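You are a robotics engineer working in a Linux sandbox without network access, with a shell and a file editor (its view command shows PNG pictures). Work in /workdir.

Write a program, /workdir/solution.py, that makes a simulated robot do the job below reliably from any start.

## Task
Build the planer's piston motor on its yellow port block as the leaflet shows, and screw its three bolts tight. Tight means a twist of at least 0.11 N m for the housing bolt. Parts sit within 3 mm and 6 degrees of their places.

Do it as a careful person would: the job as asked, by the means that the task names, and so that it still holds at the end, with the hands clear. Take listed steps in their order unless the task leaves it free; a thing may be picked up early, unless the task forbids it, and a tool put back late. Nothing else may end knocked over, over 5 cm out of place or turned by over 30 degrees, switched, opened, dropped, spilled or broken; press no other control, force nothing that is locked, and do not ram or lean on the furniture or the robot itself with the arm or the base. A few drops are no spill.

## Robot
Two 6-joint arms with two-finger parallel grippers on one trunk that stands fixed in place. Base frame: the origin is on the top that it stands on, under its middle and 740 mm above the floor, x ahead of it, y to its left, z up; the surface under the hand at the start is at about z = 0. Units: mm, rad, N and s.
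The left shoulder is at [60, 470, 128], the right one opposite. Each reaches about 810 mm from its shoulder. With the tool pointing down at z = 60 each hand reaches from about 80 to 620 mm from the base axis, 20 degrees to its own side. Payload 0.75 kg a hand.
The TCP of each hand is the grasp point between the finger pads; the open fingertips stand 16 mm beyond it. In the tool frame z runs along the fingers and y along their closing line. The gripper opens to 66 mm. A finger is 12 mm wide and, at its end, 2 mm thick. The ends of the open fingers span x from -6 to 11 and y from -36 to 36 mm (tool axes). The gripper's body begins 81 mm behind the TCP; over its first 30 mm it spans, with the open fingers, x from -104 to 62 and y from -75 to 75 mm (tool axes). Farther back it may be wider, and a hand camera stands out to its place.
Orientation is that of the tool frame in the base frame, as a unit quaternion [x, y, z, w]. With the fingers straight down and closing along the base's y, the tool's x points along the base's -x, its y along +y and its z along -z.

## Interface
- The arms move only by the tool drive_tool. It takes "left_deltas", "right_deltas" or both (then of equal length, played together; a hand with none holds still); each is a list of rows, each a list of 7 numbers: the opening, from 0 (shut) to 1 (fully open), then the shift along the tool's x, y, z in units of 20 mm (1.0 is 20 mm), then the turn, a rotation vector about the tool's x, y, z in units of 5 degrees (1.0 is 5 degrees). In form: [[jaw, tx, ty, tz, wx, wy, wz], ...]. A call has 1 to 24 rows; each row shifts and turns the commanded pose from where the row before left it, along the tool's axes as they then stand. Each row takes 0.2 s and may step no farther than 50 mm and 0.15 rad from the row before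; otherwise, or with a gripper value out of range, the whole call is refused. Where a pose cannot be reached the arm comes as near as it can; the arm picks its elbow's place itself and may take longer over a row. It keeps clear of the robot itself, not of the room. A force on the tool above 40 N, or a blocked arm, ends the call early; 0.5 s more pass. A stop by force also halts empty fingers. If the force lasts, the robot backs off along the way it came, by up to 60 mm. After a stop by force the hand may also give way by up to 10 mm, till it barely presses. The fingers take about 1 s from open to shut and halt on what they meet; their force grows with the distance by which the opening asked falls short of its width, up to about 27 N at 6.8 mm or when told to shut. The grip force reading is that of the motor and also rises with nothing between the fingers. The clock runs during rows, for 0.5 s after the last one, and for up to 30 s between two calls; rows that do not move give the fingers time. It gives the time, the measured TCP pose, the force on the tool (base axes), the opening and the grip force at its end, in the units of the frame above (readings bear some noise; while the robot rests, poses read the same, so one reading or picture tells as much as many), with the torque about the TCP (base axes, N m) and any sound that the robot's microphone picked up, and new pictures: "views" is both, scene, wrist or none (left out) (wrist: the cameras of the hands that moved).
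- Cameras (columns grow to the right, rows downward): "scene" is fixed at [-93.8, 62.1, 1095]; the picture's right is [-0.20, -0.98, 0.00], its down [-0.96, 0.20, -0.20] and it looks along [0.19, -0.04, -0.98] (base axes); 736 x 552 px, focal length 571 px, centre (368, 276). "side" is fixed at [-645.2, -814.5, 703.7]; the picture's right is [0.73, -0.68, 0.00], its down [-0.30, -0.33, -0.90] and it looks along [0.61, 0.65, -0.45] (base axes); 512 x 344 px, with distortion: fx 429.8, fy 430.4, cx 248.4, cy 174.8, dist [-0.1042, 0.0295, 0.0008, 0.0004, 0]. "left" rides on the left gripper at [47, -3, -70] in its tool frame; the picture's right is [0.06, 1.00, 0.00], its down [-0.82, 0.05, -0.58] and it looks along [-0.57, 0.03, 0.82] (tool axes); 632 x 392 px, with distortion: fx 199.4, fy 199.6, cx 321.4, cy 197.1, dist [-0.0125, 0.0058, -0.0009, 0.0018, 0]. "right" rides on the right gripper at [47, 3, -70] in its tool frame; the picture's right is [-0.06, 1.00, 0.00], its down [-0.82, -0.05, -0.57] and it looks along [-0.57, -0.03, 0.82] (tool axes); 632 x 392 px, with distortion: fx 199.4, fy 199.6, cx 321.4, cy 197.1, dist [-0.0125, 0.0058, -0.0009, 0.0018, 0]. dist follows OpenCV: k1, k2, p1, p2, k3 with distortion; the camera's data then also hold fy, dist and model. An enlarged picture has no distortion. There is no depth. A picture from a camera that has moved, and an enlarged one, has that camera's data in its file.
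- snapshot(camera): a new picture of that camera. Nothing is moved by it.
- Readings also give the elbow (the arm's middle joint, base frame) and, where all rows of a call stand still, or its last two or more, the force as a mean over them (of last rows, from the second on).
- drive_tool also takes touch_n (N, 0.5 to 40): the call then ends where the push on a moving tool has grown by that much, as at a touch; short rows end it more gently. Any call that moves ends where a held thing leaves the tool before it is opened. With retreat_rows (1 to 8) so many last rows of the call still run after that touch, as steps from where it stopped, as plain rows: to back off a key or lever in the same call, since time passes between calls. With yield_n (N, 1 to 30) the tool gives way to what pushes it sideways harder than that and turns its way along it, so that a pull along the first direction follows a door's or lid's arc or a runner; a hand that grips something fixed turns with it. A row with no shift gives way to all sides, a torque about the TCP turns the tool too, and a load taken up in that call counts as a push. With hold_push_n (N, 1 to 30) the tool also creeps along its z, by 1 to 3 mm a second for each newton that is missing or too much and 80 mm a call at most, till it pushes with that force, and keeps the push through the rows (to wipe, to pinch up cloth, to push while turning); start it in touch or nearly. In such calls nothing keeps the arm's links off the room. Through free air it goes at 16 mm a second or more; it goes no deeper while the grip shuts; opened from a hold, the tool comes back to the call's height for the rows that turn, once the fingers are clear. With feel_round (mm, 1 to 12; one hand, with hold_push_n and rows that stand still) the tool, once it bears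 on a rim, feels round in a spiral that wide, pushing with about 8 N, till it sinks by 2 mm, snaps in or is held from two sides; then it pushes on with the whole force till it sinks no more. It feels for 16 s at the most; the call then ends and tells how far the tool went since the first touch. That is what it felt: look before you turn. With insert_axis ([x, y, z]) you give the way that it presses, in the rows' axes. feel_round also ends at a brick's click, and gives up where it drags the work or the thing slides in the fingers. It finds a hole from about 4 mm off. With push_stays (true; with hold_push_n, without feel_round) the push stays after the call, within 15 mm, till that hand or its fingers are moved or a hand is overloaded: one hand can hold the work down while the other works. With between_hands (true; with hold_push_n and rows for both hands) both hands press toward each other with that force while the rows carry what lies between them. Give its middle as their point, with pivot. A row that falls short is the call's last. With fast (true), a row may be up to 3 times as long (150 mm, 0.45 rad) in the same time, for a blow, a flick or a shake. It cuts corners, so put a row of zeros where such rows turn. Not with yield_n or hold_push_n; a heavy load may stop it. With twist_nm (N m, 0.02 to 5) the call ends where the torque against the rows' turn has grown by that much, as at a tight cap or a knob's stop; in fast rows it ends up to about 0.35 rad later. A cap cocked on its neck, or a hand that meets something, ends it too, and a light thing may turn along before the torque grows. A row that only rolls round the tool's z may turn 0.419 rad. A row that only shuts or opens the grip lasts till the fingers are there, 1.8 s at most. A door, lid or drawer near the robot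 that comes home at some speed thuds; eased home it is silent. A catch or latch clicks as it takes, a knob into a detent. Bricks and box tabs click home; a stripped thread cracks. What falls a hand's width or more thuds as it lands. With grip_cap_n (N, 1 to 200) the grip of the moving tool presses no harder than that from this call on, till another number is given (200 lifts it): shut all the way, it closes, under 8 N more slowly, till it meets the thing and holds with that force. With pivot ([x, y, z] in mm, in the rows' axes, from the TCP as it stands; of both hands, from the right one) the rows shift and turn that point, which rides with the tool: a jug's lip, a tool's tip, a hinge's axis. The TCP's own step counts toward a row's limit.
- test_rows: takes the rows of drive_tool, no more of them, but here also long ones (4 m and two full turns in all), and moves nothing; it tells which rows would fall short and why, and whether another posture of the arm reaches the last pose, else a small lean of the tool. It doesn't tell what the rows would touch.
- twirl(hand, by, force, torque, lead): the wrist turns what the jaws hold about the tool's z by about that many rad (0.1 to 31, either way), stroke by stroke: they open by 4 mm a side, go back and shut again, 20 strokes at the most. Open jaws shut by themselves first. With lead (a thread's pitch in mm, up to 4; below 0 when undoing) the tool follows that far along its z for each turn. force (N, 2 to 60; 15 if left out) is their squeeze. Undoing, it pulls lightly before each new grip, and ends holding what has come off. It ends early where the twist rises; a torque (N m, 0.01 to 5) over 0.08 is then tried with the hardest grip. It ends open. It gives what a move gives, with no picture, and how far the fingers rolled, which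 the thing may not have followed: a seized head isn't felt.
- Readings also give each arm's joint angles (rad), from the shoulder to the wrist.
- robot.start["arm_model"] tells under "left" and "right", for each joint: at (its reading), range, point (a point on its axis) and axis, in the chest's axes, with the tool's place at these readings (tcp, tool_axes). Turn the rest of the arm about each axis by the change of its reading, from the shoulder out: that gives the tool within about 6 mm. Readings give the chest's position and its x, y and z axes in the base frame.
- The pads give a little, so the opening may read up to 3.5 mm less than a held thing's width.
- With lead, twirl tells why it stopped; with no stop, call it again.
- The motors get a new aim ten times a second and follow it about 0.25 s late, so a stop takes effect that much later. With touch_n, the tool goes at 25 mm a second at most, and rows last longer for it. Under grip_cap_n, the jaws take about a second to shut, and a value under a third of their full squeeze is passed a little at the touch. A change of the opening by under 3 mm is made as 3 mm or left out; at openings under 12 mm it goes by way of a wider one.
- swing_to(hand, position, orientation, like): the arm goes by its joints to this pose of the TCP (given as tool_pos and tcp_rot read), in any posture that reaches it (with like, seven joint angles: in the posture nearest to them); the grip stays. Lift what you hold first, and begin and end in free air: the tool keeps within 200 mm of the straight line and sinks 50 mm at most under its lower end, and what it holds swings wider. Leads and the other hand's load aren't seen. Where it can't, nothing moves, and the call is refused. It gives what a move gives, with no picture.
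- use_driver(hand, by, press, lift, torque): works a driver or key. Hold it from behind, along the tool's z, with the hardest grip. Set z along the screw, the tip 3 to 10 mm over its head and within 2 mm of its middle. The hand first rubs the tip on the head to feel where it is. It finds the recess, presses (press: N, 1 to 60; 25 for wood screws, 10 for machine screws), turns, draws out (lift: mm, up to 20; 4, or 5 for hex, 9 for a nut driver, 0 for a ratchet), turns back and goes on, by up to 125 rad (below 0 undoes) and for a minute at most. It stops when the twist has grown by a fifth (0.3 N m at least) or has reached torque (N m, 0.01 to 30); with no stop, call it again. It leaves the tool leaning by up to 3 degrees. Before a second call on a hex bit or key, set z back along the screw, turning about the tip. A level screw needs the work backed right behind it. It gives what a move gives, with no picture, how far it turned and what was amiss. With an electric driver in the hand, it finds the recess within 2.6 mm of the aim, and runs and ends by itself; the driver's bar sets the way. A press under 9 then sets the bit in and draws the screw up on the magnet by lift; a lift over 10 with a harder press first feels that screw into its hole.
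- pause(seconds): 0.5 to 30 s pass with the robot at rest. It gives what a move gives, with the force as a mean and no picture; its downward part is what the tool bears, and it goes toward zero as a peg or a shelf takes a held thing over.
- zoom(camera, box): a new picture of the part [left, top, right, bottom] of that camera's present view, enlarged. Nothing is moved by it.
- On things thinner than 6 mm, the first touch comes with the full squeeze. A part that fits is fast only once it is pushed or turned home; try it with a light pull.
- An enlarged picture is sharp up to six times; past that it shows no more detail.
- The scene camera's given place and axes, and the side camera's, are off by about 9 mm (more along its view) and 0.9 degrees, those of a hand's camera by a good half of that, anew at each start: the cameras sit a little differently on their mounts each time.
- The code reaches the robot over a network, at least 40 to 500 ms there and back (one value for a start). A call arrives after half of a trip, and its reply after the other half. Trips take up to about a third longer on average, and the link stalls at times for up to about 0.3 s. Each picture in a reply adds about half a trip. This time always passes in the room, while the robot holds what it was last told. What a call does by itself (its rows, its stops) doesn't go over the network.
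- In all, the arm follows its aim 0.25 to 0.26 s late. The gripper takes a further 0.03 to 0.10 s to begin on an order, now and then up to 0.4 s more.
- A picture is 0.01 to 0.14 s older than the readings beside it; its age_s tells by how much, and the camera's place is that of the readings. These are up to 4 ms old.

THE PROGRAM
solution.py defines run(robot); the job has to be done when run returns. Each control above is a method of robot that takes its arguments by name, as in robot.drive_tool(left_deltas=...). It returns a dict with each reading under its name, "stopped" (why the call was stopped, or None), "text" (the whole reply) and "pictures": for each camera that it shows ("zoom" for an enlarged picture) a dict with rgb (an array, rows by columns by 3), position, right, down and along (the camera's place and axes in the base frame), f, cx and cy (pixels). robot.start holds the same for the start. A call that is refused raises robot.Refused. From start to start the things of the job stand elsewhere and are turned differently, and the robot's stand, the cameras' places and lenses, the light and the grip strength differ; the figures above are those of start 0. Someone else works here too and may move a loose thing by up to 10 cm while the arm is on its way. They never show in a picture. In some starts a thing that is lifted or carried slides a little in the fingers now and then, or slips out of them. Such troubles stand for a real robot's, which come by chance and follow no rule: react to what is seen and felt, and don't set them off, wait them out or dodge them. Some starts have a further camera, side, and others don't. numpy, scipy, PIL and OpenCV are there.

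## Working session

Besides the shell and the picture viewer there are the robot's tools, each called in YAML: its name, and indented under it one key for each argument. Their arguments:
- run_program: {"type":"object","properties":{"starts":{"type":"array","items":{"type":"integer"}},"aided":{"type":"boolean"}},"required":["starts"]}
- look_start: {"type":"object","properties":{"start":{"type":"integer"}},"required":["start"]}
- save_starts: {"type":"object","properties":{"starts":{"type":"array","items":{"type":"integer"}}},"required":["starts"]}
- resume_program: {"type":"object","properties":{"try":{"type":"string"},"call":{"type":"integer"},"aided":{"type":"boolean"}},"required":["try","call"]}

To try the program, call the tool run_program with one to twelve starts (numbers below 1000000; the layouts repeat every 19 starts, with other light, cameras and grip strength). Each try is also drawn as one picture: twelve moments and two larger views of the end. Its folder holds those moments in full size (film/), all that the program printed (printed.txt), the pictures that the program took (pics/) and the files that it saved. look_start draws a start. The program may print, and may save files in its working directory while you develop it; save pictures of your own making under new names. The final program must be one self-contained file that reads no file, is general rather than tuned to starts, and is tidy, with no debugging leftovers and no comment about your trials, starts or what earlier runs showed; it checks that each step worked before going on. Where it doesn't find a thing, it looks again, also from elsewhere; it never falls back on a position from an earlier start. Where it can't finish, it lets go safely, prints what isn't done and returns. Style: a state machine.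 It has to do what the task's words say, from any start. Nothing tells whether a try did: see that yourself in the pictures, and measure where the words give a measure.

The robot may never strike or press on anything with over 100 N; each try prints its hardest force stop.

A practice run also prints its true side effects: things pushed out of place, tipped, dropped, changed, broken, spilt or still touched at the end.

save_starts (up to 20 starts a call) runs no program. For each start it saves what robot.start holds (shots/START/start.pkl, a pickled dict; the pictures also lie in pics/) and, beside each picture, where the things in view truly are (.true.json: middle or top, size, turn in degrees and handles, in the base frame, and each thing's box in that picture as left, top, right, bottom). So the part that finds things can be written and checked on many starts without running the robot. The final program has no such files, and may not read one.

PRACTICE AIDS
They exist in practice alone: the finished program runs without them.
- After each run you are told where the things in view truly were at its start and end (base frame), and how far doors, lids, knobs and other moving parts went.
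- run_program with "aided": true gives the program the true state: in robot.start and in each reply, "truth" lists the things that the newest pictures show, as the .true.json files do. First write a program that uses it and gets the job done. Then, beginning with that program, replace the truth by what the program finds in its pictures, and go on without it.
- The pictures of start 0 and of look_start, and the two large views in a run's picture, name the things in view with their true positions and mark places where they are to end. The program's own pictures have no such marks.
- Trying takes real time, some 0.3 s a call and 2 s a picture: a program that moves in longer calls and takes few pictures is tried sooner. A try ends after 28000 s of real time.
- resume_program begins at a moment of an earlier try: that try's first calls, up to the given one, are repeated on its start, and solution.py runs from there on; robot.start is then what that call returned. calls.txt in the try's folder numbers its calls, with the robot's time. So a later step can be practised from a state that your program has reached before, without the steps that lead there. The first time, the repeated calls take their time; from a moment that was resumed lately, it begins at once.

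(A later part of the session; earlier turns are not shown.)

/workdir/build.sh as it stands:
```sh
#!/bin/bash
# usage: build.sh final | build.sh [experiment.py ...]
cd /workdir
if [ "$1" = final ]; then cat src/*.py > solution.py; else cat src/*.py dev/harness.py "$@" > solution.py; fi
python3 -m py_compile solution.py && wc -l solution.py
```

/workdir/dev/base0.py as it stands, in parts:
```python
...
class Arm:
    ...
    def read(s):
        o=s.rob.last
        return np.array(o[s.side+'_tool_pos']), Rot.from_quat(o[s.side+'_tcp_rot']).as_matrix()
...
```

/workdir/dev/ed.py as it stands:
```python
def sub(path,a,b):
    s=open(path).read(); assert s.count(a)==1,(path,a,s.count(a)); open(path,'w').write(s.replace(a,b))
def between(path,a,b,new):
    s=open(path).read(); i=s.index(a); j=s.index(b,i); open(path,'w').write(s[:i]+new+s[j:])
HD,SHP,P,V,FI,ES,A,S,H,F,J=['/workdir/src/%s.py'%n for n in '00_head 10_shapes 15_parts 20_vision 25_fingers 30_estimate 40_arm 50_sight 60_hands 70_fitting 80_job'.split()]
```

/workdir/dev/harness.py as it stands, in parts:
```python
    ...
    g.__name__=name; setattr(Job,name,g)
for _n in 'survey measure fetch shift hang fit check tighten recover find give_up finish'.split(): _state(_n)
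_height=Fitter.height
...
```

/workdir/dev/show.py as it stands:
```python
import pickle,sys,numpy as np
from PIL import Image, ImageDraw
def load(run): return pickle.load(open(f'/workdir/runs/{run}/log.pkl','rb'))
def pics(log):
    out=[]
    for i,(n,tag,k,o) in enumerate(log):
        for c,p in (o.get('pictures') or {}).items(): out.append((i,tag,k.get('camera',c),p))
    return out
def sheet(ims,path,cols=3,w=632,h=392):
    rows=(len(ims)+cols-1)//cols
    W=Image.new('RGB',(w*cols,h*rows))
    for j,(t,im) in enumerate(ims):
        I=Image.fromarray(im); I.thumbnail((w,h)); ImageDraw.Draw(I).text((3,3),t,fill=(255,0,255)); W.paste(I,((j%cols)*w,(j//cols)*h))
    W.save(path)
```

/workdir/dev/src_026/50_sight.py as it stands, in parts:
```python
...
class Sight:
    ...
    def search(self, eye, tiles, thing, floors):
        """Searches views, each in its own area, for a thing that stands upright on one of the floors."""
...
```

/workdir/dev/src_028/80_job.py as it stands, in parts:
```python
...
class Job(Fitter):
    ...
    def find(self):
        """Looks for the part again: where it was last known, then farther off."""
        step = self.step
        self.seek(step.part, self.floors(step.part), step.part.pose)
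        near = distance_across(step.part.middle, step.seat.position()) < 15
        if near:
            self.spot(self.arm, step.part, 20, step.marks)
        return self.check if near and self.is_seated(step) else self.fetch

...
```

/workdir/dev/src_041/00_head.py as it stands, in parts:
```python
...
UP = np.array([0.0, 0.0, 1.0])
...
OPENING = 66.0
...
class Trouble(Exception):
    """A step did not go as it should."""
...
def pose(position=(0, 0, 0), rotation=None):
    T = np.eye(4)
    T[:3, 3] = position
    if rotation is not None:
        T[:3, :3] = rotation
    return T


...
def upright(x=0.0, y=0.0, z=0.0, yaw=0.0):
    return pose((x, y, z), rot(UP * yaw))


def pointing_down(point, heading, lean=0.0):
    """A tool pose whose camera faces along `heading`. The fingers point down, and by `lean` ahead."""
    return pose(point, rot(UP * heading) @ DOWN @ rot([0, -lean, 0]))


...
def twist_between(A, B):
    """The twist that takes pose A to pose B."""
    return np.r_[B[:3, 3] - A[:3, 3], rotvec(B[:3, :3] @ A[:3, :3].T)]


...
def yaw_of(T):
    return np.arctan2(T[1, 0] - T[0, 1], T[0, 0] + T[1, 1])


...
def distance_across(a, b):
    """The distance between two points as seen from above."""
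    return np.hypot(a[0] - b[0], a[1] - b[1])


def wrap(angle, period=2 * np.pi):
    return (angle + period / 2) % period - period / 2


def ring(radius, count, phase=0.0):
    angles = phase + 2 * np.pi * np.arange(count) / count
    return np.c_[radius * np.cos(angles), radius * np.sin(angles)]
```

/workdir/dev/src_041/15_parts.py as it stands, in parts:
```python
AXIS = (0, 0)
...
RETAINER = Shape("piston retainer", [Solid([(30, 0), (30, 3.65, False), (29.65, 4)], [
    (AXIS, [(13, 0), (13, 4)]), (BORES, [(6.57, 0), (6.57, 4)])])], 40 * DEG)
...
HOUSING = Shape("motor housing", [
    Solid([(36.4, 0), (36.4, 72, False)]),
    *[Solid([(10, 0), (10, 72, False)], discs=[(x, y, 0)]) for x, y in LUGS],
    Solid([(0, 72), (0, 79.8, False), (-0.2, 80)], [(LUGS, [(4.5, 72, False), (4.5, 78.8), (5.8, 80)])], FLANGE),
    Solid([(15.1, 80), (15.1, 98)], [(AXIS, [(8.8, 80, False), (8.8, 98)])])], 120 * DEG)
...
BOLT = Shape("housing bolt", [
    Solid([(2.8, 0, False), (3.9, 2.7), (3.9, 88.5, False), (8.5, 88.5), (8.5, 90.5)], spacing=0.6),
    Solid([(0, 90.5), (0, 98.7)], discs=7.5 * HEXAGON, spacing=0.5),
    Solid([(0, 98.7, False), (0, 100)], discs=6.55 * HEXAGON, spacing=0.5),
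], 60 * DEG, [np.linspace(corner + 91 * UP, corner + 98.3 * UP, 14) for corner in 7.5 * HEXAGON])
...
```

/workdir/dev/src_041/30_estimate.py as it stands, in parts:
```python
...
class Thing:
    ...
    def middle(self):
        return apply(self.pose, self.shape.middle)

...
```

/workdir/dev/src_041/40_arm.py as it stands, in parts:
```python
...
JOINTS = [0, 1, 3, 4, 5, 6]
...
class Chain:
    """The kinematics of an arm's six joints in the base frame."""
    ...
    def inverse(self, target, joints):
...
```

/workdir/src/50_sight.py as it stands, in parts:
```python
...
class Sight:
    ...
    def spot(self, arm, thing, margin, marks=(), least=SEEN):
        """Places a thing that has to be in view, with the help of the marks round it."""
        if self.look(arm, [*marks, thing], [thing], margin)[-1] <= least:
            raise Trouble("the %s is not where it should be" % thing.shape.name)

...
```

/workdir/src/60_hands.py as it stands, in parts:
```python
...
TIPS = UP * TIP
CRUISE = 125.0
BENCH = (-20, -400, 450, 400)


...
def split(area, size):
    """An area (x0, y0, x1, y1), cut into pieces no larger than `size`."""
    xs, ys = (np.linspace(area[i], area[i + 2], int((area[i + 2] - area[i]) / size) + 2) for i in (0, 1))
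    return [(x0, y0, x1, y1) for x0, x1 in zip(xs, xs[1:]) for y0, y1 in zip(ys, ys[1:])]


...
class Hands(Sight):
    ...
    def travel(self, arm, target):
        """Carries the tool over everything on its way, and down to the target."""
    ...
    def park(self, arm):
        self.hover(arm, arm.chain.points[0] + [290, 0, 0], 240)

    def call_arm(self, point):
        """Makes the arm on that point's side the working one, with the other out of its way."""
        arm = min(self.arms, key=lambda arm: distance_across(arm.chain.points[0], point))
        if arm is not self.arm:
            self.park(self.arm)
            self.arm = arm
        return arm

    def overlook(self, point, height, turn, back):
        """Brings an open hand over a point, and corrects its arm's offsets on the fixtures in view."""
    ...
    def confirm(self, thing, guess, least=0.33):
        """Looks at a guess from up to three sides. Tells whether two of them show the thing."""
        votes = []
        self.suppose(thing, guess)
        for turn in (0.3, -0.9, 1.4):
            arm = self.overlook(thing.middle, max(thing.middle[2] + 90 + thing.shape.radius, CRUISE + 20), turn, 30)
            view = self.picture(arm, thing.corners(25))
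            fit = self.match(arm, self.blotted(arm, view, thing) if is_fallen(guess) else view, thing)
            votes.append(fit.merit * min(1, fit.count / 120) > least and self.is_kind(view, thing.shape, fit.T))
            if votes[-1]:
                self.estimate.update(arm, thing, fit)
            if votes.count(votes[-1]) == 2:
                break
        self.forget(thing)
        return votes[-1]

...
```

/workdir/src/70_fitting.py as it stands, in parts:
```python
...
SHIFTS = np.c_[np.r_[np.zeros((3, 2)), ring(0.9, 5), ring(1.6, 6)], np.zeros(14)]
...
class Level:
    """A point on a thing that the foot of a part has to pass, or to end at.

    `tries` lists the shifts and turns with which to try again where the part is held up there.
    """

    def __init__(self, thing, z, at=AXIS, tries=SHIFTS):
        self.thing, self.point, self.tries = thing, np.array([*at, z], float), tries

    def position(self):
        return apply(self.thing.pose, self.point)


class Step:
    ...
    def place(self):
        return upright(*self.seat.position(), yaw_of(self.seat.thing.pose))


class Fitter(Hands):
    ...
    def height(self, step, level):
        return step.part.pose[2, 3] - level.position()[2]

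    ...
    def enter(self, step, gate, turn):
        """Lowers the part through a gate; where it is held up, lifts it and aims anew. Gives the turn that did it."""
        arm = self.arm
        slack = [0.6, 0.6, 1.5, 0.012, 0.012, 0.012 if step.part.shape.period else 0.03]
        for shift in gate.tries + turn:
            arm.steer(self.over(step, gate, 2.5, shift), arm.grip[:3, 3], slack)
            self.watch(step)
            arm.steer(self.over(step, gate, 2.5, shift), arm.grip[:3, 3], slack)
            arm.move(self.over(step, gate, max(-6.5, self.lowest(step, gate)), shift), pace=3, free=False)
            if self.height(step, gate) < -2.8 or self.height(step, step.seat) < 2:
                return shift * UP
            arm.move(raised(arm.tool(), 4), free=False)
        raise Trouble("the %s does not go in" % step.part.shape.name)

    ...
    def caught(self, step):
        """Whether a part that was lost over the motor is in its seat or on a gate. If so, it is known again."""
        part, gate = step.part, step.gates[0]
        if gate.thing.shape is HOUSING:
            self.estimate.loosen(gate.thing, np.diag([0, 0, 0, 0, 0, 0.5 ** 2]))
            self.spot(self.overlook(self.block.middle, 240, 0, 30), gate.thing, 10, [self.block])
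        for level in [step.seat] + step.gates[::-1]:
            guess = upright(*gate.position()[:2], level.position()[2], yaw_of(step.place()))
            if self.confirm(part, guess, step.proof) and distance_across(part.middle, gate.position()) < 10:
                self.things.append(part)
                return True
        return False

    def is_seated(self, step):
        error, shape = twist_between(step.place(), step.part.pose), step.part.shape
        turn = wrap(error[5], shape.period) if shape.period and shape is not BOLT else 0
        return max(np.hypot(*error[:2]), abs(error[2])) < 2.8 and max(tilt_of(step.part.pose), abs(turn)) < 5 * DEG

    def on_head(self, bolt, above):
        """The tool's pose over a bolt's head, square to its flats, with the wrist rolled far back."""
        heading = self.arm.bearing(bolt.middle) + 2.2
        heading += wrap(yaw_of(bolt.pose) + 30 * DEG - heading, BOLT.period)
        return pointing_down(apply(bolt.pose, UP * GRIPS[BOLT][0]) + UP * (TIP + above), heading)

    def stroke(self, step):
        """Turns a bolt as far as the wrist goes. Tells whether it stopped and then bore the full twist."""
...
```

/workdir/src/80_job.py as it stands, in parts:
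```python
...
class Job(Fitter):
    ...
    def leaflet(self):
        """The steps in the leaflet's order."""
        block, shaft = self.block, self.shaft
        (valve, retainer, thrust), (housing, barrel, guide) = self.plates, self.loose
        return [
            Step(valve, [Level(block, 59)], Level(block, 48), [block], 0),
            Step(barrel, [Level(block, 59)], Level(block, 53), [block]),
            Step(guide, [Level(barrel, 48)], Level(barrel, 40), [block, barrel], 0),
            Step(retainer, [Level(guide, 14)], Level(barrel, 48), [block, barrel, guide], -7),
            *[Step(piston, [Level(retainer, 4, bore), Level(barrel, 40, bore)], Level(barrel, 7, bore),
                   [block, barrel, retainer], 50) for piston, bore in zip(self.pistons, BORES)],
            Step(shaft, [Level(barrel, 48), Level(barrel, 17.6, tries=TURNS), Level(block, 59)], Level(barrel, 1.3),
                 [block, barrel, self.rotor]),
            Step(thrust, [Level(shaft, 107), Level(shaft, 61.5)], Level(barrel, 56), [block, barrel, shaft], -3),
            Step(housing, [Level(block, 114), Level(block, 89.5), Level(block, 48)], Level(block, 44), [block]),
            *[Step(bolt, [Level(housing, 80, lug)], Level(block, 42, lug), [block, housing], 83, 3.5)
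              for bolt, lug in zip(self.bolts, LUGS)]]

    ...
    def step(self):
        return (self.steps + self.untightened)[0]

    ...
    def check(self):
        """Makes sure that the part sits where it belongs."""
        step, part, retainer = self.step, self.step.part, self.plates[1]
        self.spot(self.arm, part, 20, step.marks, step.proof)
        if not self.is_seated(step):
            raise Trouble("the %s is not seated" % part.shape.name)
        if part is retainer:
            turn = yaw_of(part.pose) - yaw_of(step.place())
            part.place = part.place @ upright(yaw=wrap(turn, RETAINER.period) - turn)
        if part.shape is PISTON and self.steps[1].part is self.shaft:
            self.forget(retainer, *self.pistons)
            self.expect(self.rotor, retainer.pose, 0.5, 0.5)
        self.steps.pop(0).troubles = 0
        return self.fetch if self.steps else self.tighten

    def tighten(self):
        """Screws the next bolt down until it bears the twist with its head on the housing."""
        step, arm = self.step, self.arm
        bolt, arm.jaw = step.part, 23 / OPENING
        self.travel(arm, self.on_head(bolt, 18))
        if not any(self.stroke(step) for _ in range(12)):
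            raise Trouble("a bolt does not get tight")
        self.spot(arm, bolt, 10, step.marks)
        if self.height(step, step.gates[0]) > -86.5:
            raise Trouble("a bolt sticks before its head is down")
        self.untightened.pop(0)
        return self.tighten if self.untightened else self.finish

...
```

```bash
cd /workdir; n=$(grep -n "DROPPED housing bolt" runs/042_start9/notes.txt | head -1 | cut -d: -f1); sed -n "$((n-22)),$((n+125))p" runs/042_start9/notes.txt | grep -v "fit piston tray\|fit bolt stand" | cut -c1-170
```

```text
[667]    fit housing bolt     f 594 sup 0.61 mer 0.61 d [ 2.12  0.76 -1.87] [ 0.24 -0.82  0.06] chi 0.7 cpu 0.05
[667] SLID housing bolt [-1.54 -0.4   2.06] [ 0.2  -0.71 -0.09]
[668]   mv r n 6 dq [  0 -48 -94  10 141 -19] mm [-0.4 -1.4 -0.7] tcp [ 249.4 -211.1  154.6] contact
[668] GRASPED housing bolt 11.7 [ 17.82  -0.4  111.85] [ 2.87  9.96 29.67]
[668] STATE fit housing bolt 3 t=1288
[669]   mv r n 19 dq [  144   690 -1267   185   602  -924] mm [ 1.1 -0.5 -0.9] tcp [258.7  -0.3 256.6] 
[670]    fit housing bolt     f 374 sup 0.51 mer 0.50 d [-0.35 -3.08  0.57] [-1.6   0.18 -0.14] chi 1.5 cpu 0.08
[670]    fit housing bolt     f 374 sup 0.51 mer 0.51 d [-0.35 -3.16  0.58] [-1.64  0.18 -0.26] chi 0.5 cpu 0.07
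[670] SLID housing bolt [ 2.93  0.34 -1.11] [-0.14  1.6   0.18]
[670]    fit port block       f 374 sup 0.74 mer 0.72 d [-3.61  2.33  1.37] [ 0.04 -0.24  0.14] chi 1.9 cpu 0.71
[670]    fit motor housing    f 374 sup 0.61 mer 0.58 d [ 0.46 -0.6   0.66] [-0.47 -0.57  0.15] chi 2.5 cpu 0.81
[671]   mv r n 2 dq [  14  -53  138    1 -119   -3] mm [ 0.7  0.4 -2.4] tcp [258.2   0.9 238.6] 
[672]   mv r n 1 dq [0 0 0 3 1 0] mm [-0.2  0.5  0.5] tcp [257.4   1.3 239.2] 
[673]   mv r n 1 dq [ 0  0  0 -2  2  0] mm [0.4 0.4 0.1] tcp [258.    1.2 239.1] 
[674]   mv r n 1 dq [0 0 0 1 3 0] mm [0.3 0.2 0.1] tcp [257.9   1.  239.2] 
[675]    fit housing bolt     f 374 sup 0.56 mer 0.56 d [-0.05 -0.02 -0.07] [-0.05  0.03 -0.09] chi 0.1 cpu 0.08
[675]    fit housing bolt     f 374 sup 0.56 mer 0.56 d [-0.06 -0.   -0.14] [-0.07  0.03 -0.15] chi 0.1 cpu 0.06
[675]    fit port block       f 374 sup 0.84 mer 0.84 d [ 0.08  0.07 -0.12] [-0.05 -0.03 -0.03] chi 0.4 cpu 0.13
[675]    fit motor housing    f 374 sup 0.60 mer 0.59 d [ 0.56 -0.36  0.25] [-0.09 -0.22 -0.1 ] chi 1.7 cpu 0.73
[676]   mv r n 1 dq [0 0 0 0 2 0] mm [ 0.1  0.2 -0. ] tcp [257.8   0.7 239. ] 
[677]   mv r n 3 dq [  0 -11  47   0 -38  -5] mm [-0.4 -1.1 -2.2] tcp [257.2  -0.9 228.3] contact
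[677]  h enter z124 [-0.51 -1.65 -8.74] F [-0.4, -3.4, -4.4]
[678] DROPPED housing bolt [-0.49 -1.7  -8.46]
[678] TROUBLE fit housing bolt 3 Trouble('rehearsed drop')
[678] STATE recover housing bolt 3 t=1310
[679]   mv r n 1 dq [  0   4 -23   0  19   2] mm [-0.4 -1.5  0.1] tcp [256.7  -2.5 233.6] contact
[679] STATE find housing bolt 3 t=1312
[682]   mv r n 23 dq [-1140  -645   819   -82     4   427] mm [-2.1 -0.  -0.7] tcp [ 347.9 -470.1  239.2] 
[685]   mv l n 22 dq [1255  613 -759   -2  142    3] mm [-0.4  1.3  0.7] tcp [201.9  32.9 240.6] 
[686]    fit port block       f 196 sup 0.71 mer 0.71 d [-1.68 -0.41  0.97] [-0.18  0.22 -0.11] chi 0.7 cpu 0.84
[687]    fit port block       f 521 sup 0.73 mer 0.73 d [ 0.08 -0.06 -0.47] [-0.03  0.08 -0.05] chi 0.7 cpu 0.12
[687]    fit motor housing    f 521 sup 0.57 mer 0.56 d [-0.33  0.4   0.98] [0.11 0.16 0.16] chi 1.5 cpu 6.11
[689]   mv l n 5 dq [ -70   57  109    5 -162  318] mm [-1.2  0.4  5.2] tcp [237.   26.2 196.4] 
[690]    fit port block       f 196 sup 0.69 mer 0.68 d [-0.06  0.48  0.17] [-0.03  0.05 -0.08] chi 1.0 cpu 0.13
[691]    fit housing bolt     f 684 sup 0.52 mer 0.52 d [ 2.78 -2.8  -0.15] [-1.02 -1.2  -3.41] chi 1.2 cpu 1.87
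[693]   mv l n 14 dq [  -70    66   -61    -1     5 -1272] mm [ 0.5 -0.6 -1.9] tcp [274.1  26.6 189.2] 
[694]    fit port block       f 196 sup 0.62 mer 0.62 d [-1.14 -0.25  0.55] [ 0.06 -0.01  0.04] chi 1.2 cpu 0.17
[695]    fit housing bolt     f 661 sup 0.44 mer 0.43 d [-1.54  0.03 -0.7 ] [-0.14  0.3  -0.36] chi 1.6 cpu 0.11
[695] CONFIRM housing bolt True [0.52 0.43] [257.55   2.8   92.75] 0 -> [258.58   1.26  92.19] 1
[695] STATE fetch housing bolt 3 t=1348
[696] HOLD housing bolt 93/13/0.0 cost 1 crowd 0 head 266 lean 12 [258.29   4.35 153.45] tests 1
[698]   mv l n 7 dq [  10  -98  150  102 -239  441] mm [ 0.  -0.   1.7] tcp [258.3   4.3 206.8] 
[699]    fit housing bolt     f 485 sup 0.55 mer 0.55 d [-0.19 -0.25  0.64] [-0.24 -0.07  0.12] chi 0.8 cpu 0.11
[700]   mv l n 3 dq [   0    0  120    0 -121  -11] mm [-1.1  0.8 -1.3] tcp [257.    5.2 168. ] 
[701]    fit housing bolt     f 613 sup 0.59 mer 0.59 d [-0.2  -1.39 -0.34] [-0.78  0.02 -0.11] chi 1.4 cpu 0.10
[702]   mv l n 1 dq [  0   0  14   0 -22   0] mm [-0.8  1.  -1.2] tcp [257.2   5.5 163. ] 
[703]   mv l n 1 dq [ 0  0  0 -2 -6  0] mm [ 0.5 -1.3  0.6] tcp [258.6   3.4 163.8] 
[704]   mv l n 1 dq [0 0 0 0 7 0] mm [-0.2  0.5  0.4] tcp [257.8   5.1 163.8] 
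[705]   mv l n 2 dq [ -1   6  22   2 -27  -5] mm [ 0.2 -1.   2.3] tcp [258.4   3.7 156.9] 
[706]    fit housing bolt     f 594 sup 0.57 mer 0.56 d [-0.19 -0.77 -0.94] [-0.62  0.12  0.22] chi 1.5 cpu 0.10
[707]   mv l n 1 dq [  0   0  13   0 -10   0] mm [ 0.2 -0.8  2.2] tcp [258.4   4.  155.7] 
[708]   mv l n 1 dq [ 0  0  7  0 -4  0] mm [-0.2  0.9 -1.3] tcp [257.9   5.6 152.2] 
[709]   mv l n 1 dq [ 0  0 -4  0  0  0] mm [ 0.4 -0.9  0.6] tcp [258.7   4.  154.1] 
[710]   mv l n 1 dq [0 0 0 0 5 0] mm [-0.2  0.5 -1.2] tcp [258.1   5.3 152.7] 
[712]    fit housing bolt     f 585 sup 0.55 mer 0.55 d [ 0.19 -1.68 -1.01] [-0.74 -0.05  0.28] chi 1.0 cpu 0.10
[712]    fit housing bolt     f 585 sup 0.56 mer 0.56 d [ 0.18 -2.14 -1.08] [-0.98 -0.03  0.36] chi 0.5 cpu 0.08
[713]   mv l n 6 dq [   0   -7 -122   -3  129   14] mm [-0.4 -0.3 -0.4] tcp [257.9   5.4 193. ] contact
[713] GRASPED housing bolt 11.7 [ 15.39   0.19 111.4 ] [ -7.36   7.27 -89.87]
[713] STATE fit housing bolt 3 t=1378
[714]   mv l n 8 dq [  13   76 -342  -32  303   93] mm [-0.5  0.6 -2.1] tcp [256.9   6.3 254.5] 
[715]    fit housing bolt     f 373 sup 0.64 mer 0.63 d [ 0.65 -0.24 -1.71] [ 0.4  -0.3  -0.25] chi 1.6 cpu 0.09
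[715]    fit housing bolt     f 373 sup 0.65 mer 0.65 d [ 0.64  0.37 -2.57] [ 1.12 -0.29 -0.52] chi 1.0 cpu 0.07
[715] SLID housing bolt [0.04 0.65 1.72] [-0.25  0.4   0.29]
[715]    fit port block       f 373 sup 0.56 mer 0.56 d [ 0.18  2.19 -0.18] [0.21 0.12 0.09] chi 1.1 cpu 0.24
[715]    fit motor housing    f 373 sup 0.59 mer 0.58 d [0.1  0.31 1.07] [ 0.13 -0.21 -0.49] chi 1.3 cpu 0.79
[716]   mv l n 2 dq [ -5 -25  82   6 -61   1] mm [ 0.2  0.3 -1.9] tcp [257.5   6.6 240.5] 
[716]  h insert z124 [0.08 0.72 2.09] F [0.4, 0.4, -1.0]
[717]   mv l n 1 dq [ 0  0  0  1 -2  0] mm [-0.6 -0.3  1.4] tcp [256.9   5.8 242.1] 
[718]   mv l n 1 dq [ 0  0  0 -4  1  0] mm [-0.1  0.3 -0.8] tcp [257.3   6.5 241.1] 
[719]    fit housing bolt     f 376 sup 0.63 mer 0.63 d [ 0.02  1.28 -0.32] [ 0.88 -0.04  0.11] chi 0.8 cpu 0.09
[719]    fit housing bolt     f 376 sup 0.67 mer 0.67 d [-0.09  4.38 -1.81] [ 3.36  0.03 -0.07] chi 1.0 cpu 0.07
[719]    fit port block       f 376 sup 0.56 mer 0.55 d [-0.06 -0.98 -0.21] [-0.1  -0.03 -0.05] chi 1.4 cpu 0.11
[719]    fit motor housing    f 376 sup 0.58 mer 0.58 d [ 0.18 -0.03  0.12] [ 0.18 -0.07 -0.11] chi 1.1 cpu 0.83
[720]   mv l n 1 dq [ -3 -16  26   8 -28  -5] mm [ 0.5 -0.6 -1.6] tcp [257.9   6.1 239.7] 
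[721]   mv l n 1 dq [ 0  0 -5  1  7 -4] mm [-0.3  0.   0.4] tcp [257.1   6.6 241.6] 
[722]   mv l n 4 dq [  0  -8  45  -1 -37   0] mm [-0.6  1.1  3.1] tcp [256.8   7.8 235.3] contact
[722]  h enter z124 [-0.28  0.1  -3.4 ] F [0.1, -0.6, -0.9]
[723]   mv l n 3 dq [  0   5  32  -1 -28  -4] mm [-0.7 -1.6 11.9] tcp [256.8   5.1 234.7] contact
[723]  h sink z124 [ 0.65 -5.44 -3.84] F [1.8, -5.8, 9.5]
[723] TROUBLE fit housing bolt 3 Trouble('the housing bolt is held up')
[723] STATE recover housing bolt 3 t=1398
[724]   mv l n 3 dq [   0   22 -117    0   94    8] mm [0.3 1.8 2.4] tcp [257.    6.9 260.8] contact
[724] STATE fit housing bolt 3 t=1401
[725]   mv l n 3 dq [ -1  37 -56   2  57   4] mm [ 0.1  0.2 -0.5] tcp [257.5   6.8 258.3] 
[726]    fit housing bolt     f 376 sup 0.67 mer 0.67 d [0.32 1.83 0.2 ] [ 1.27 -0.16 -0.22] chi 1.2 cpu 0.08
[726]    fit housing bolt     f 376 sup 0.67 mer 0.67 d [0.3  2.01 0.05] [ 1.45 -0.15 -0.39] chi 0.4 cpu 0.07
[726] SLID housing bolt [ 1.76  0.32 -0.54] [-0.12  1.27  0.24]
[726]    fit port block       f 376 sup 0.56 mer 0.56 d [ 0.17 -0.59 -0.66] [-0.1   0.11 -0.  ] chi 0.5 cpu 0.61
[726]    fit motor housing    f 376 sup 0.59 mer 0.58 d [0.07 0.23 0.58] [ 0.2  -0.13 -0.02] chi 1.0 cpu 0.76
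[727]   mv l n 2 dq [  -4  -40  123    8 -104   -9] mm [0.2 0.7 0.3] tcp [257.6   8.  242.7] 
[727]  h insert z124 [0.6  0.32 4.22] F [0.8, -2.9, 0.9]
[728]   mv l n 1 dq [ 0  0  6  2 -5 -4] mm [-0.2  0.1  0.5] tcp [256.9   7.8 241.4] 
[729]    fit housing bolt     f 376 sup 0.66 mer 0.65 d [-0.05  1.77 -0.14] [ 1.11  0.03 -0.04] chi 1.0 cpu 0.08
[729]    fit housing bolt     f 376 sup 0.65 mer 0.65 d [-0.07  2.81 -0.44] [ 1.88  0.04 -0.1 ] chi 0.5 cpu 0.07
[729] SLID housing bolt [ 1.76 -0.04 -0.22] [0.03 1.11 0.02]
[729]    fit port block       f 376 sup 0.57 mer 0.57 d [ 0.02  0.44 -0.25] [ 0.    0.05 -0.  ] chi 0.6 cpu 0.13
[729]    fit motor housing    f 376 sup 0.55 mer 0.54 d [0.13 0.09 0.27] [ 0.02 -0.19  0.02] chi 0.9 cpu 0.73
[730]   mv l n 1 dq [ -4 -15  28   7 -28   0] mm [ 0.1 -0.1  0.1] tcp [257.4   7.7 241.2] 
[731]   mv l n 4 dq [ -2  -6  40   5 -34  -6] mm [ 1.  -0.6  3.1] tcp [258.3   7.1 235.2] contact
[731]  h enter z124 [ 1.05 -1.3  -3.38] F [0.0, 1.2, -0.4]
[732]   mv l n 3 dq [  2  -6  49  -2 -38  -4] mm [-0.1  1.1 12.3] tcp [257.3   8.8 235.1] contact
[732]  h sink z124 [ 1.12 -1.64 -3.39] F [-0.5, -0.6, 5.7]
[732] TROUBLE fit housing bolt 3 Trouble('the housing bolt is held up')
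[732] STATE recover housing bolt 3 t=1417
[733]   mv l n 3 dq [   0   18 -107    0   89    9] mm [-0.2  0.3  1.6] tcp [257.1   9.1 260.1] contact
[733] STATE fit housing bolt 3 t=1419
[734]   mv l n 3 dq [  2  29 -45  -3  42   9] mm [0.6 1.1 1.3] tcp [258.    8.9 260. ] 
[735]    fit housing bolt     f 378 sup 0.69 mer 0.69 d [0.28 0.67 0.08] [ 0.38 -0.17 -0.22] chi 0.4 cpu 0.08
[735]    fit housing bolt     f 378 sup 0.70 mer 0.70 d [ 0.23  2.3  -0.16] [ 1.46 -0.14 -0.38] chi 0.4 cpu 0.07
[735]    fit port block       f 378 sup 0.58 mer 0.58 d [-0.3  -0.46 -0.02] [-0.11  0.15  0.05] chi 0.4 cpu 0.55
[735]    fit motor housing    f 378 sup 0.57 mer 0.57 d [ 0.05 -0.06  0.06] [ 0.14 -0.12  0.04] chi 0.7 cpu 0.69
[736]   mv l n 3 dq [  0 -18  89   4 -76  -4] mm [-0.6  0.3  0.3] tcp [256.8   8.1 242.9] 
[736]  h insert z124 [-0.81  0.38  4.34] F [-1.6, 2.4, -2.7]
[737]   mv l n 1 dq [ 0  0  6 -2 -7  0] mm [-0.3 -0.2  0. ] tcp [257.    7.6 241.1] 
[738]    fit housing bolt     f 378 sup 0.68 mer 0.68 d [-0.03  1.19 -0.09] [0.75 0.03 0.04] chi 0.7 cpu 0.08
[738]    fit housing bolt     f 378 sup 0.68 mer 0.68 d [-0.08  2.49 -0.41] [1.69 0.06 0.07] chi 0.4 cpu 0.06
[738]    fit port block       f 378 sup 0.56 mer 0.56 d [-0.   -0.19  0.11] [-0.05  0.04  0.05] chi 0.4 cpu 0.09
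[738]    fit motor housing    f 378 sup 0.55 mer 0.55 d [ 0.16 -0.11 -0.18] [-0.03 -0.16  0.09] chi 0.9 cpu 0.68
[739]   mv l n 1 dq [ -3 -14  24   5 -23  -6] mm [ 0.5  0.3 -0.5] tcp [257.8   8.5 240.5] 
[740]   mv l n 1 dq [0 0 0 3 1 0] mm [ 0.9 -0.5  1.5] tcp [258.2   7.9 242. ] 
[741]   mv l n 1 dq [0 0 0 3 5 0] mm [ 0.9 -0.8  0.7] tcp [258.2   7.7 242.5] 
[742]   mv l n 1 dq [0 0 4 3 2 0] mm [-0.4  0.6 -1.6] tcp [256.9   9.  239.5] 
[743]   mv l n 1 dq [ 0  0 -5 -1  0  0] mm [ 0.5 -0.2  1.8] tcp [257.9   8.2 242.8] 
[744]   mv l n 1 dq [ 0  0  6  3 -2  0] mm [-1.1  0.7 -1.3] tcp [256.2   9.1 239.8] 
[745]   mv l n 1 dq [ 0  0 -4 -4 -2  0] mm [ 0.6 -0.8  1.3] tcp [257.9   7.7 242.4] 
[746]   mv l n 4 dq [  1  -1  35  -1 -24  -4] mm [-0.3  1.2  3. ] tcp [257.    9.4 235. ] contact
[746]  h enter z125 [ 0.17  0.42 -3.56] F [-1.3, 2.0, -1.7]
[747]   mv l n 3 dq [  0   6  31   1 -29  -1] mm [-0.4 -0.9 12.1] tcp [257.    7.2 234.7] contact
[747]  h sink z125 [ 0.71 -4.05 -3.66] F [0.8, -2.7, 10.1]
[747] TROUBLE fit housing bolt 3 Trouble('the housing bolt is held up')
[747] STATE recover housing bolt 3 t=1446
[748]   mv l n 3 dq [   0   17 -106   -1   88   11] mm [-0.6  0.2 -0.8] tcp [256.4   7.4 257.6] contact
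[748] STATE fit housing bolt 3 t=1448
[749]   mv l n 3 dq [  0  22 -43  -5  45  13] mm [ 0.8  0.2 -2.7] tcp [258.2   8.3 256. ] 
[750]    fit housing bolt     f 378 sup 0.68 mer 0.67 d [-0.84  2.29 -0.19] [1.52 0.46 0.69] chi 1.6 cpu 0.08
[750]    fit housing bolt     f 378 sup 0.68 mer 0.68 d [-0.89  3.7  -0.53] [2.55 0.48 1.13] chi 0.8 cpu 0.07
[750] SLID housing bolt [ 2.28 -0.81 -0.37] [ 0.26  1.51 -0.8 ]
[750]    fit port block       f 378 sup 0.59 mer 0.59 d [ 0.28 -0.16  0.74] [-0.14  0.06 -0.01] chi 0.4 cpu 0.56
[750]    fit motor housing    f 378 sup 0.57 mer 0.56 d [ 0.1  -0.11 -0.04] [ 0.1  -0.17 -0.04] chi 0.7 cpu 0.70
[751]   mv l n 2 dq [  -1  -44  117    6 -106  -24] mm [0.4 0.3 0.2] tcp [257.7   9.2 242.9] 
[751]  h insert z125 [0.82 0.26 4.18] F [1.9, -4.3, 1.9]
```

```bash
cd /workdir; cat > dev/ent.py <<'E'
import glob,re,collections,numpy as np
D=collections.defaultdict(list)
for d in sorted(glob.glob('/workdir/runs/0[2-9]*/notes.txt')):
    if int(d.split('/')[3][:3])<26: continue
    L=open(d).read().split('\n'); part=None
    for i,l in enumerate(L):
        m=re.search(r'STATE fit (.*?) \d',l)
        if m: part=m[1]
        m=re.search(r' h enter z(\d+) \[([^\]]*)\]',l)
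        if m and 'contact' in L[i-1] or m and 'truth' in L[i-1]:
            z=float(m[2].split()[2]); nxt=''
            for k in L[i+1:i+6]:
                if 'TROUBLE' in k and 'held up' in k: nxt='H'
            D[part,round(int(m[1])/4)*4].append((z,nxt))
for k in sorted(D):
    v=D[k]; z=np.array([a for a,b in v])
    if len(v)>3: print(k,len(v),'hist',np.histogram(z,[-20,-7,-6,-5,-4.5,-4,-3.5,-2.8,-2,20])[0],'held',[round(a,1) for a,b in v if b])
E
python3 dev/ent.py
```

```text
('ball guide', 100) 16 hist [5 5 5 0 1 0 0 0 0] held []
('ball guide', 104) 24 hist [5 6 8 2 0 2 1 0 0] held []
('cylinder barrel', 60) 42 hist [ 2  7 30  2  0  1  0  0  0] held []
('drive shaft', 60) 25 hist [ 0  0  9 10  2  1  1  0  2] held []
('drive shaft', 72) 86 hist [13  5  4  0  1  0  0  1 62] held []
('drive shaft', 100) 12 hist [12  0  0  0  0  0  0  0  0] held []
('drive shaft', 104) 15 hist [12  3  0  0  0  0  0  0  0] held []
('housing bolt', 124) 102 hist [29 24 19  2  4 17  6  1  0] held [-3.0, -3.4, -3.8, -3.5, -3.7, -3.8, -3.6, -4.2, -4.2, -3.4, -3.4, -3.6, -3.5, -3.7, -3.4, -3.5, -3.7]
('motor housing', 48) 27 hist [ 0  0  1  1  9 12  4  0  0] held []
('motor housing', 88) 27 hist [11  6  7  2  1  0  0  0  0] held []
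('motor housing', 112) 22 hist [11  9  2  0  0  0  0  0  0] held []
('motor housing', 116) 5 hist [2 3 0 0 0 0 0 0 0] held []
('piston', 92) 177 hist [58 55 40  8  7  3  4  1  1] held []
('piston', 96) 160 hist [47 50 33  8  6  4  4  2  6] held []
('piston', 104) 350 hist [139 111  53  19   7   5   6   3   7] held []
('piston retainer', 108) 38 hist [ 0 20 14  3  0  0  1  0  0] held []
('thrust plate', 116) 24 hist [ 0  7 11  1  2  1  1  1  0] held []
('thrust plate', 160) 23 hist [8 6 7 1 1 0 0 0 0] held []
('valve plate', 60) 42 hist [14 16  7  2  0  2  0  1  0] held []
```

```bash
cd /workdir/dev; cat ed.py | head -40; python3 - <<'E'
from lib import *
st=pickle.load(open(sorted(glob.glob('/workdir/shots/*/start.pkl'))[0],'rb'))
c=Chain(st,'left'); q0=np.array(st['left_joint angles'])[JOINTS]
for r in (160,300,400,450,495,520):
    out=[]
    for h in (150,200,240,260,280,300,320,350,400):
        try: q=c.inverse(pointing_down((60+r*.6,470-r*.8,h),-.93),q0); out.append('%.2f/%.2f'%(q[2],q[4]))
        except Trouble: out.append('   --    ')
    print(r,*out)
print(c.low,c.high)
E
```

```text
def sub(path,a,b):
    s=open(path).read(); assert s.count(a)==1,(path,a,s.count(a)); open(path,'w').write(s.replace(a,b))
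def between(path,a,b,new):
    s=open(path).read(); i=s.index(a); j=s.index(b,i); open(path,'w').write(s[:i]+new+s[j:])
HD,SHP,P,V,FI,ES,A,S,H,F,J=['/workdir/src/%s.py'%n for n in '00_head 10_shapes 15_parts 20_vision 25_fingers 30_estimate 40_arm 50_sight 60_hands 70_fitting 80_job'.split()]
160 2.40/1.40 2.24/1.57 2.10/1.70 2.03/1.76 1.95/1.82 1.87/1.89 1.79/1.95 1.66/2.04 1.41/2.20
300 2.01/1.29 1.87/1.46 1.75/1.59 1.68/1.66 1.60/1.73 1.52/1.79 1.43/1.86 1.29/1.97 0.99/2.18
400 1.63/1.35 1.49/1.51 1.35/1.65 1.28/1.72 1.19/1.79 1.09/1.87 0.98/1.95 0.77/2.09    --    
450 1.39/1.43 1.24/1.59 1.08/1.73 0.99/1.81 0.88/1.89 0.74/1.99 0.55/2.11    --        --    
495 1.12/1.53 0.94/1.70 0.72/1.87 0.56/1.98    --        --        --        --        --    
520 0.93/1.60 0.70/1.80    --        --        --        --        --        --        --    
[-3.05 -1.82  0.03 -3.05 -1.83 -3.05] [3.05 1.22 3.11 3.05 2.2  3.05]
```

```bash
cd /workdir; cp -r src dev/src_042; grep -c "" runs/0*/notes.txt >/dev/null; python3 - <<'E'
import glob,re
n=0;bad=0
for d in sorted(glob.glob('/workdir/runs/*/notes.txt')):
    st=None
    for l in open(d):
        m=re.search(r'STATE (\w+)',l)
        if m:
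            st=m[1]; n+=st=='tighten'
        if st=='tighten' and ('TROUBLE' in l or ('STOPPED' in l and 'force on the tool' in l)): print(d.split('/')[3],l[:150].strip())
print(n)
E
cd dev; python3 - <<'E'
from ed import *
sub(HD,'''def ring(radius''','''def aligned(T, other, period):
    """T turned about its z by whole periods, till it is most nearly in line with the other pose."""
    turn = yaw_of(T) - yaw_of(other)
    return T @ upright(yaw=wrap(turn, period) - turn)


def ring(radius''')
sub(J,'''            turn = yaw_of(part.pose) - yaw_of(step.place())
            part.place = part.place @ upright(yaw=wrap(turn, RETAINER.period) - turn)
''','''            part.place = aligned(part.pose, step.place(), RETAINER.period)
''')
sub(J,'''        self.steps.pop(0).troubles = 0
        return self.fetch if self.steps else self.tighten

''','''        return self.start_thread if part.shape is BOLT else self.advance

    def start_thread(self):
        """Screws a bolt a little way in, so that it pins the housing while the others are set."""
        self.screw(self.step, 1)
        return self.advance

    def advance(self):
        self.steps.pop(0).troubles = 0
        return self.fetch if self.steps else self.tighten

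''')
between(J,'''        step, arm = self.step, self.arm
        bolt, arm.jaw''','''        if self.height(step, step.gates[0]) > -86.5''','''        step = self.step
        if not self.screw(step, 12):
            raise Trouble("a bolt does not get tight")
        self.spot(self.arm, step.part, 10, step.marks)
''')
sub(J,"[Level(housing, 80, lug)]","[Level(housing, 80, lug, depth=10)]")
open(F,'a').write('''
    def screw(self, step, strokes):
        """Gives a bolt up to so many strokes. Tells whether it got tight."""
        self.arm.jaw = 23 / OPENING
        self.travel(self.arm, self.on_head(step.part, 18))
        return any(self.stroke(step) for _ in range(strokes))
''')
sub(F,'''    `tries` lists the shifts and turns with which to try again where the part is held up there.
    """

    def __init__(self, thing, z, at=AXIS, tries=SHIFTS):
        self.thing, self.point, self.tries = thing, np.array([*at, z], float), tries
''','''    The foot is led past it by `depth`. `tries` lists the shifts and turns with which to try again
    where the part is held up there.
    """

    def __init__(self, thing, z, at=AXIS, tries=SHIFTS, depth=6.5):
        self.thing, self.point, self.tries, self.depth = thing, np.array([*at, z], float), tries, depth
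''')
sub(F,"max(-6.5, self.lowest","max(-gate.depth, self.lowest")
sub(F,"self.height(step, gate) < -2.8 or","self.height(step, gate) < 3.7 - gate.depth or")
sub(F,'''            self.spot(self.overlook(self.block.middle, 240, 0, 30), gate.thing, 10, [self.block])
''','''            self.spot(self.overlook(self.block.middle, HOVER, 0, 30), gate.thing, 10, [self.block])
            gate.thing.place = aligned(gate.thing.pose, self.block.pose, HOUSING.period)
''')
sub(F,'''        error, shape = twist_between(step.place(), step.part.pose), step.part.shape
''','''        shape, top = step.part.shape, pose(UP * step.part.shape.height)
        error = twist_between(step.place() @ top, step.part.pose @ top)
''')
sub(H,"CRUISE = 125.0\n","CRUISE = 125.0\nHOVER = 240.0\n")
sub(H,"[290, 0, 0], 240)","[290, 0, 0], HOVER)")
sub(H,'''            arm = self.overlook(thing.middle, max(thing.middle[2] + 90 + thing.shape.radius, CRUISE + 20), turn, 30)
''','''            height = np.clip(thing.middle[2] + 90 + thing.shape.radius, CRUISE + 20, HOVER)
            arm = self.overlook(thing.middle, height, turn, 30)
''')
sub(H,'''        arm = min(self.arms, key=lambda arm: distance_across(arm.chain.points[0], point))
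''','''        arm = min(self.arms, key=lambda arm: distance_across(arm.chain.points[0], point) - 40 * (arm is self.arm))
''')
E
cd ..; sed -i "s/'survey measure fetch shift hang fit check tighten/'survey measure fetch shift hang fit check start_thread tighten/" dev/harness.py; ./build.sh; grep -h PLACED runs/0[34]*/notes.txt | python3 -c "
import sys,re,numpy as np,collections
H={'valve plate':5,'cylinder barrel':48,'ball guide':14,'piston retainer':4,'piston':49,'drive shaft':107,'thrust plate':5,'motor housing':98,'housing bolt':100}
D=collections.defaultdict(list)
for l in sys.stdin:
    m=re.search(r'PLACED (.*?) \[(.*?)\] \[(.*?)\]',l); e=np.array(m[2].split(),float); r=np.radians(np.array(m[3].split(),float)); h=H[m[1]]
    D[m[1]].append((np.hypot(*e[:2]),np.hypot(e[0]+h*r[1],e[1]-h*r[0]),e[2]))
for k,v in D.items():
    v=np.array(v); print(k,len(v),'foot',np.percentile(v[:,0],[50,90,100]).round(1),'top',np.percentile(v[:,1],[50,90,100]).round(1),'z',np.percentile(v[:,2],[0,50,100]).round(1))
"
```

```text
026_start19 [767] TROUBLE tighten housing bolt 0 Trouble("the fingers missed the bolt's head")
026_start19 [807] TROUBLE tighten housing bolt 0 Trouble("the fingers missed the bolt's head")
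026_start19 [998] TROUBLE tighten housing bolt 0 Trouble("the fingers missed the bolt's head")
026_start19 [1020] TROUBLE tighten housing bolt 0 Trouble("the fingers missed the bolt's head")
026_start21 [697] TROUBLE tighten housing bolt 0 Trouble("the fingers missed the bolt's head")
026_start24 [868] TROUBLE tighten housing bolt 0 Trouble("the fingers missed the bolt's head")
026_start24 [1074] TROUBLE tighten housing bolt 0 Trouble("the fingers missed the bolt's head")
026_start25 [905] TROUBLE tighten housing bolt 0 Trouble("the fingers missed the bolt's head")
026_start27 [757] TROUBLE tighten housing bolt 0 Trouble("the fingers missed the bolt's head")
026_start27 [955] TROUBLE tighten housing bolt 0 Trouble('the housing bolt is not where it was')
027_start28 [1063] TROUBLE tighten housing bolt 0 Trouble('the fingers missed')
027_start28 [1087] drive_tool STOPPED stopped in row 5 (right hand): the force on the tool passed its limit at 40 N (the readings are from after the stop); the co
027_start28 [1087] TROUBLE tighten housing bolt 0 Trouble('stopped in row 5 (right hand): the force on the tool passed its limit at 40 N (the readings are from af
027_start28 [1121] drive_tool STOPPED stopped in row 5 (right hand): the force on the tool passed its limit at 40 N (the readings are from after the stop); the co
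027_start28 [1121] TROUBLE tighten housing bolt 0 Trouble('stopped in row 5 (right hand): the force on the tool passed its limit at 40 N (the readings are from af
027_start28 [1162] TROUBLE tighten housing bolt 0 Trouble('the fingers missed')
027_start28 [1203] TROUBLE tighten housing bolt 0 Trouble('the fingers missed')
54
2170 solution.py
valve plate 21 foot [0.3 0.4 0.8] top [0.3 0.4 0.7] z [-0.3  0.   0.3]
cylinder barrel 20 foot [0.4 0.5 0.8] top [0.3 0.5 0.5] z [-0.4  0.4  0.7]
ball guide 20 foot [0.4 0.5 0.9] top [0.3 0.4 0.8] z [-1.4 -0.9  0. ]
piston retainer 19 foot [0.4 0.8 0.8] top [0.4 0.8 0.8] z [-1.3 -0.6 -0.4]
piston 157 foot [0.3 0.5 1.9] top [0.3 0.5 2.9] z [-1.6 -0.7  0.4]
drive shaft 12 foot [0.2 0.3 0.7] top [0.2 0.3 0.3] z [-0.8 -0.6 -0.1]
thrust plate 12 foot [0.5 0.7 0.9] top [0.5 0.7 0.9] z [0.1 0.5 0.9]
motor housing 16 foot [0.6 1.1 1.2] top [0.5 0.9 1.1] z [-0.9  0.2  0.6]
housing bolt 234 foot [2.  2.5 2.8] top [0.6 0.8 1.1] z [-1.2 -0.   1.1]
```

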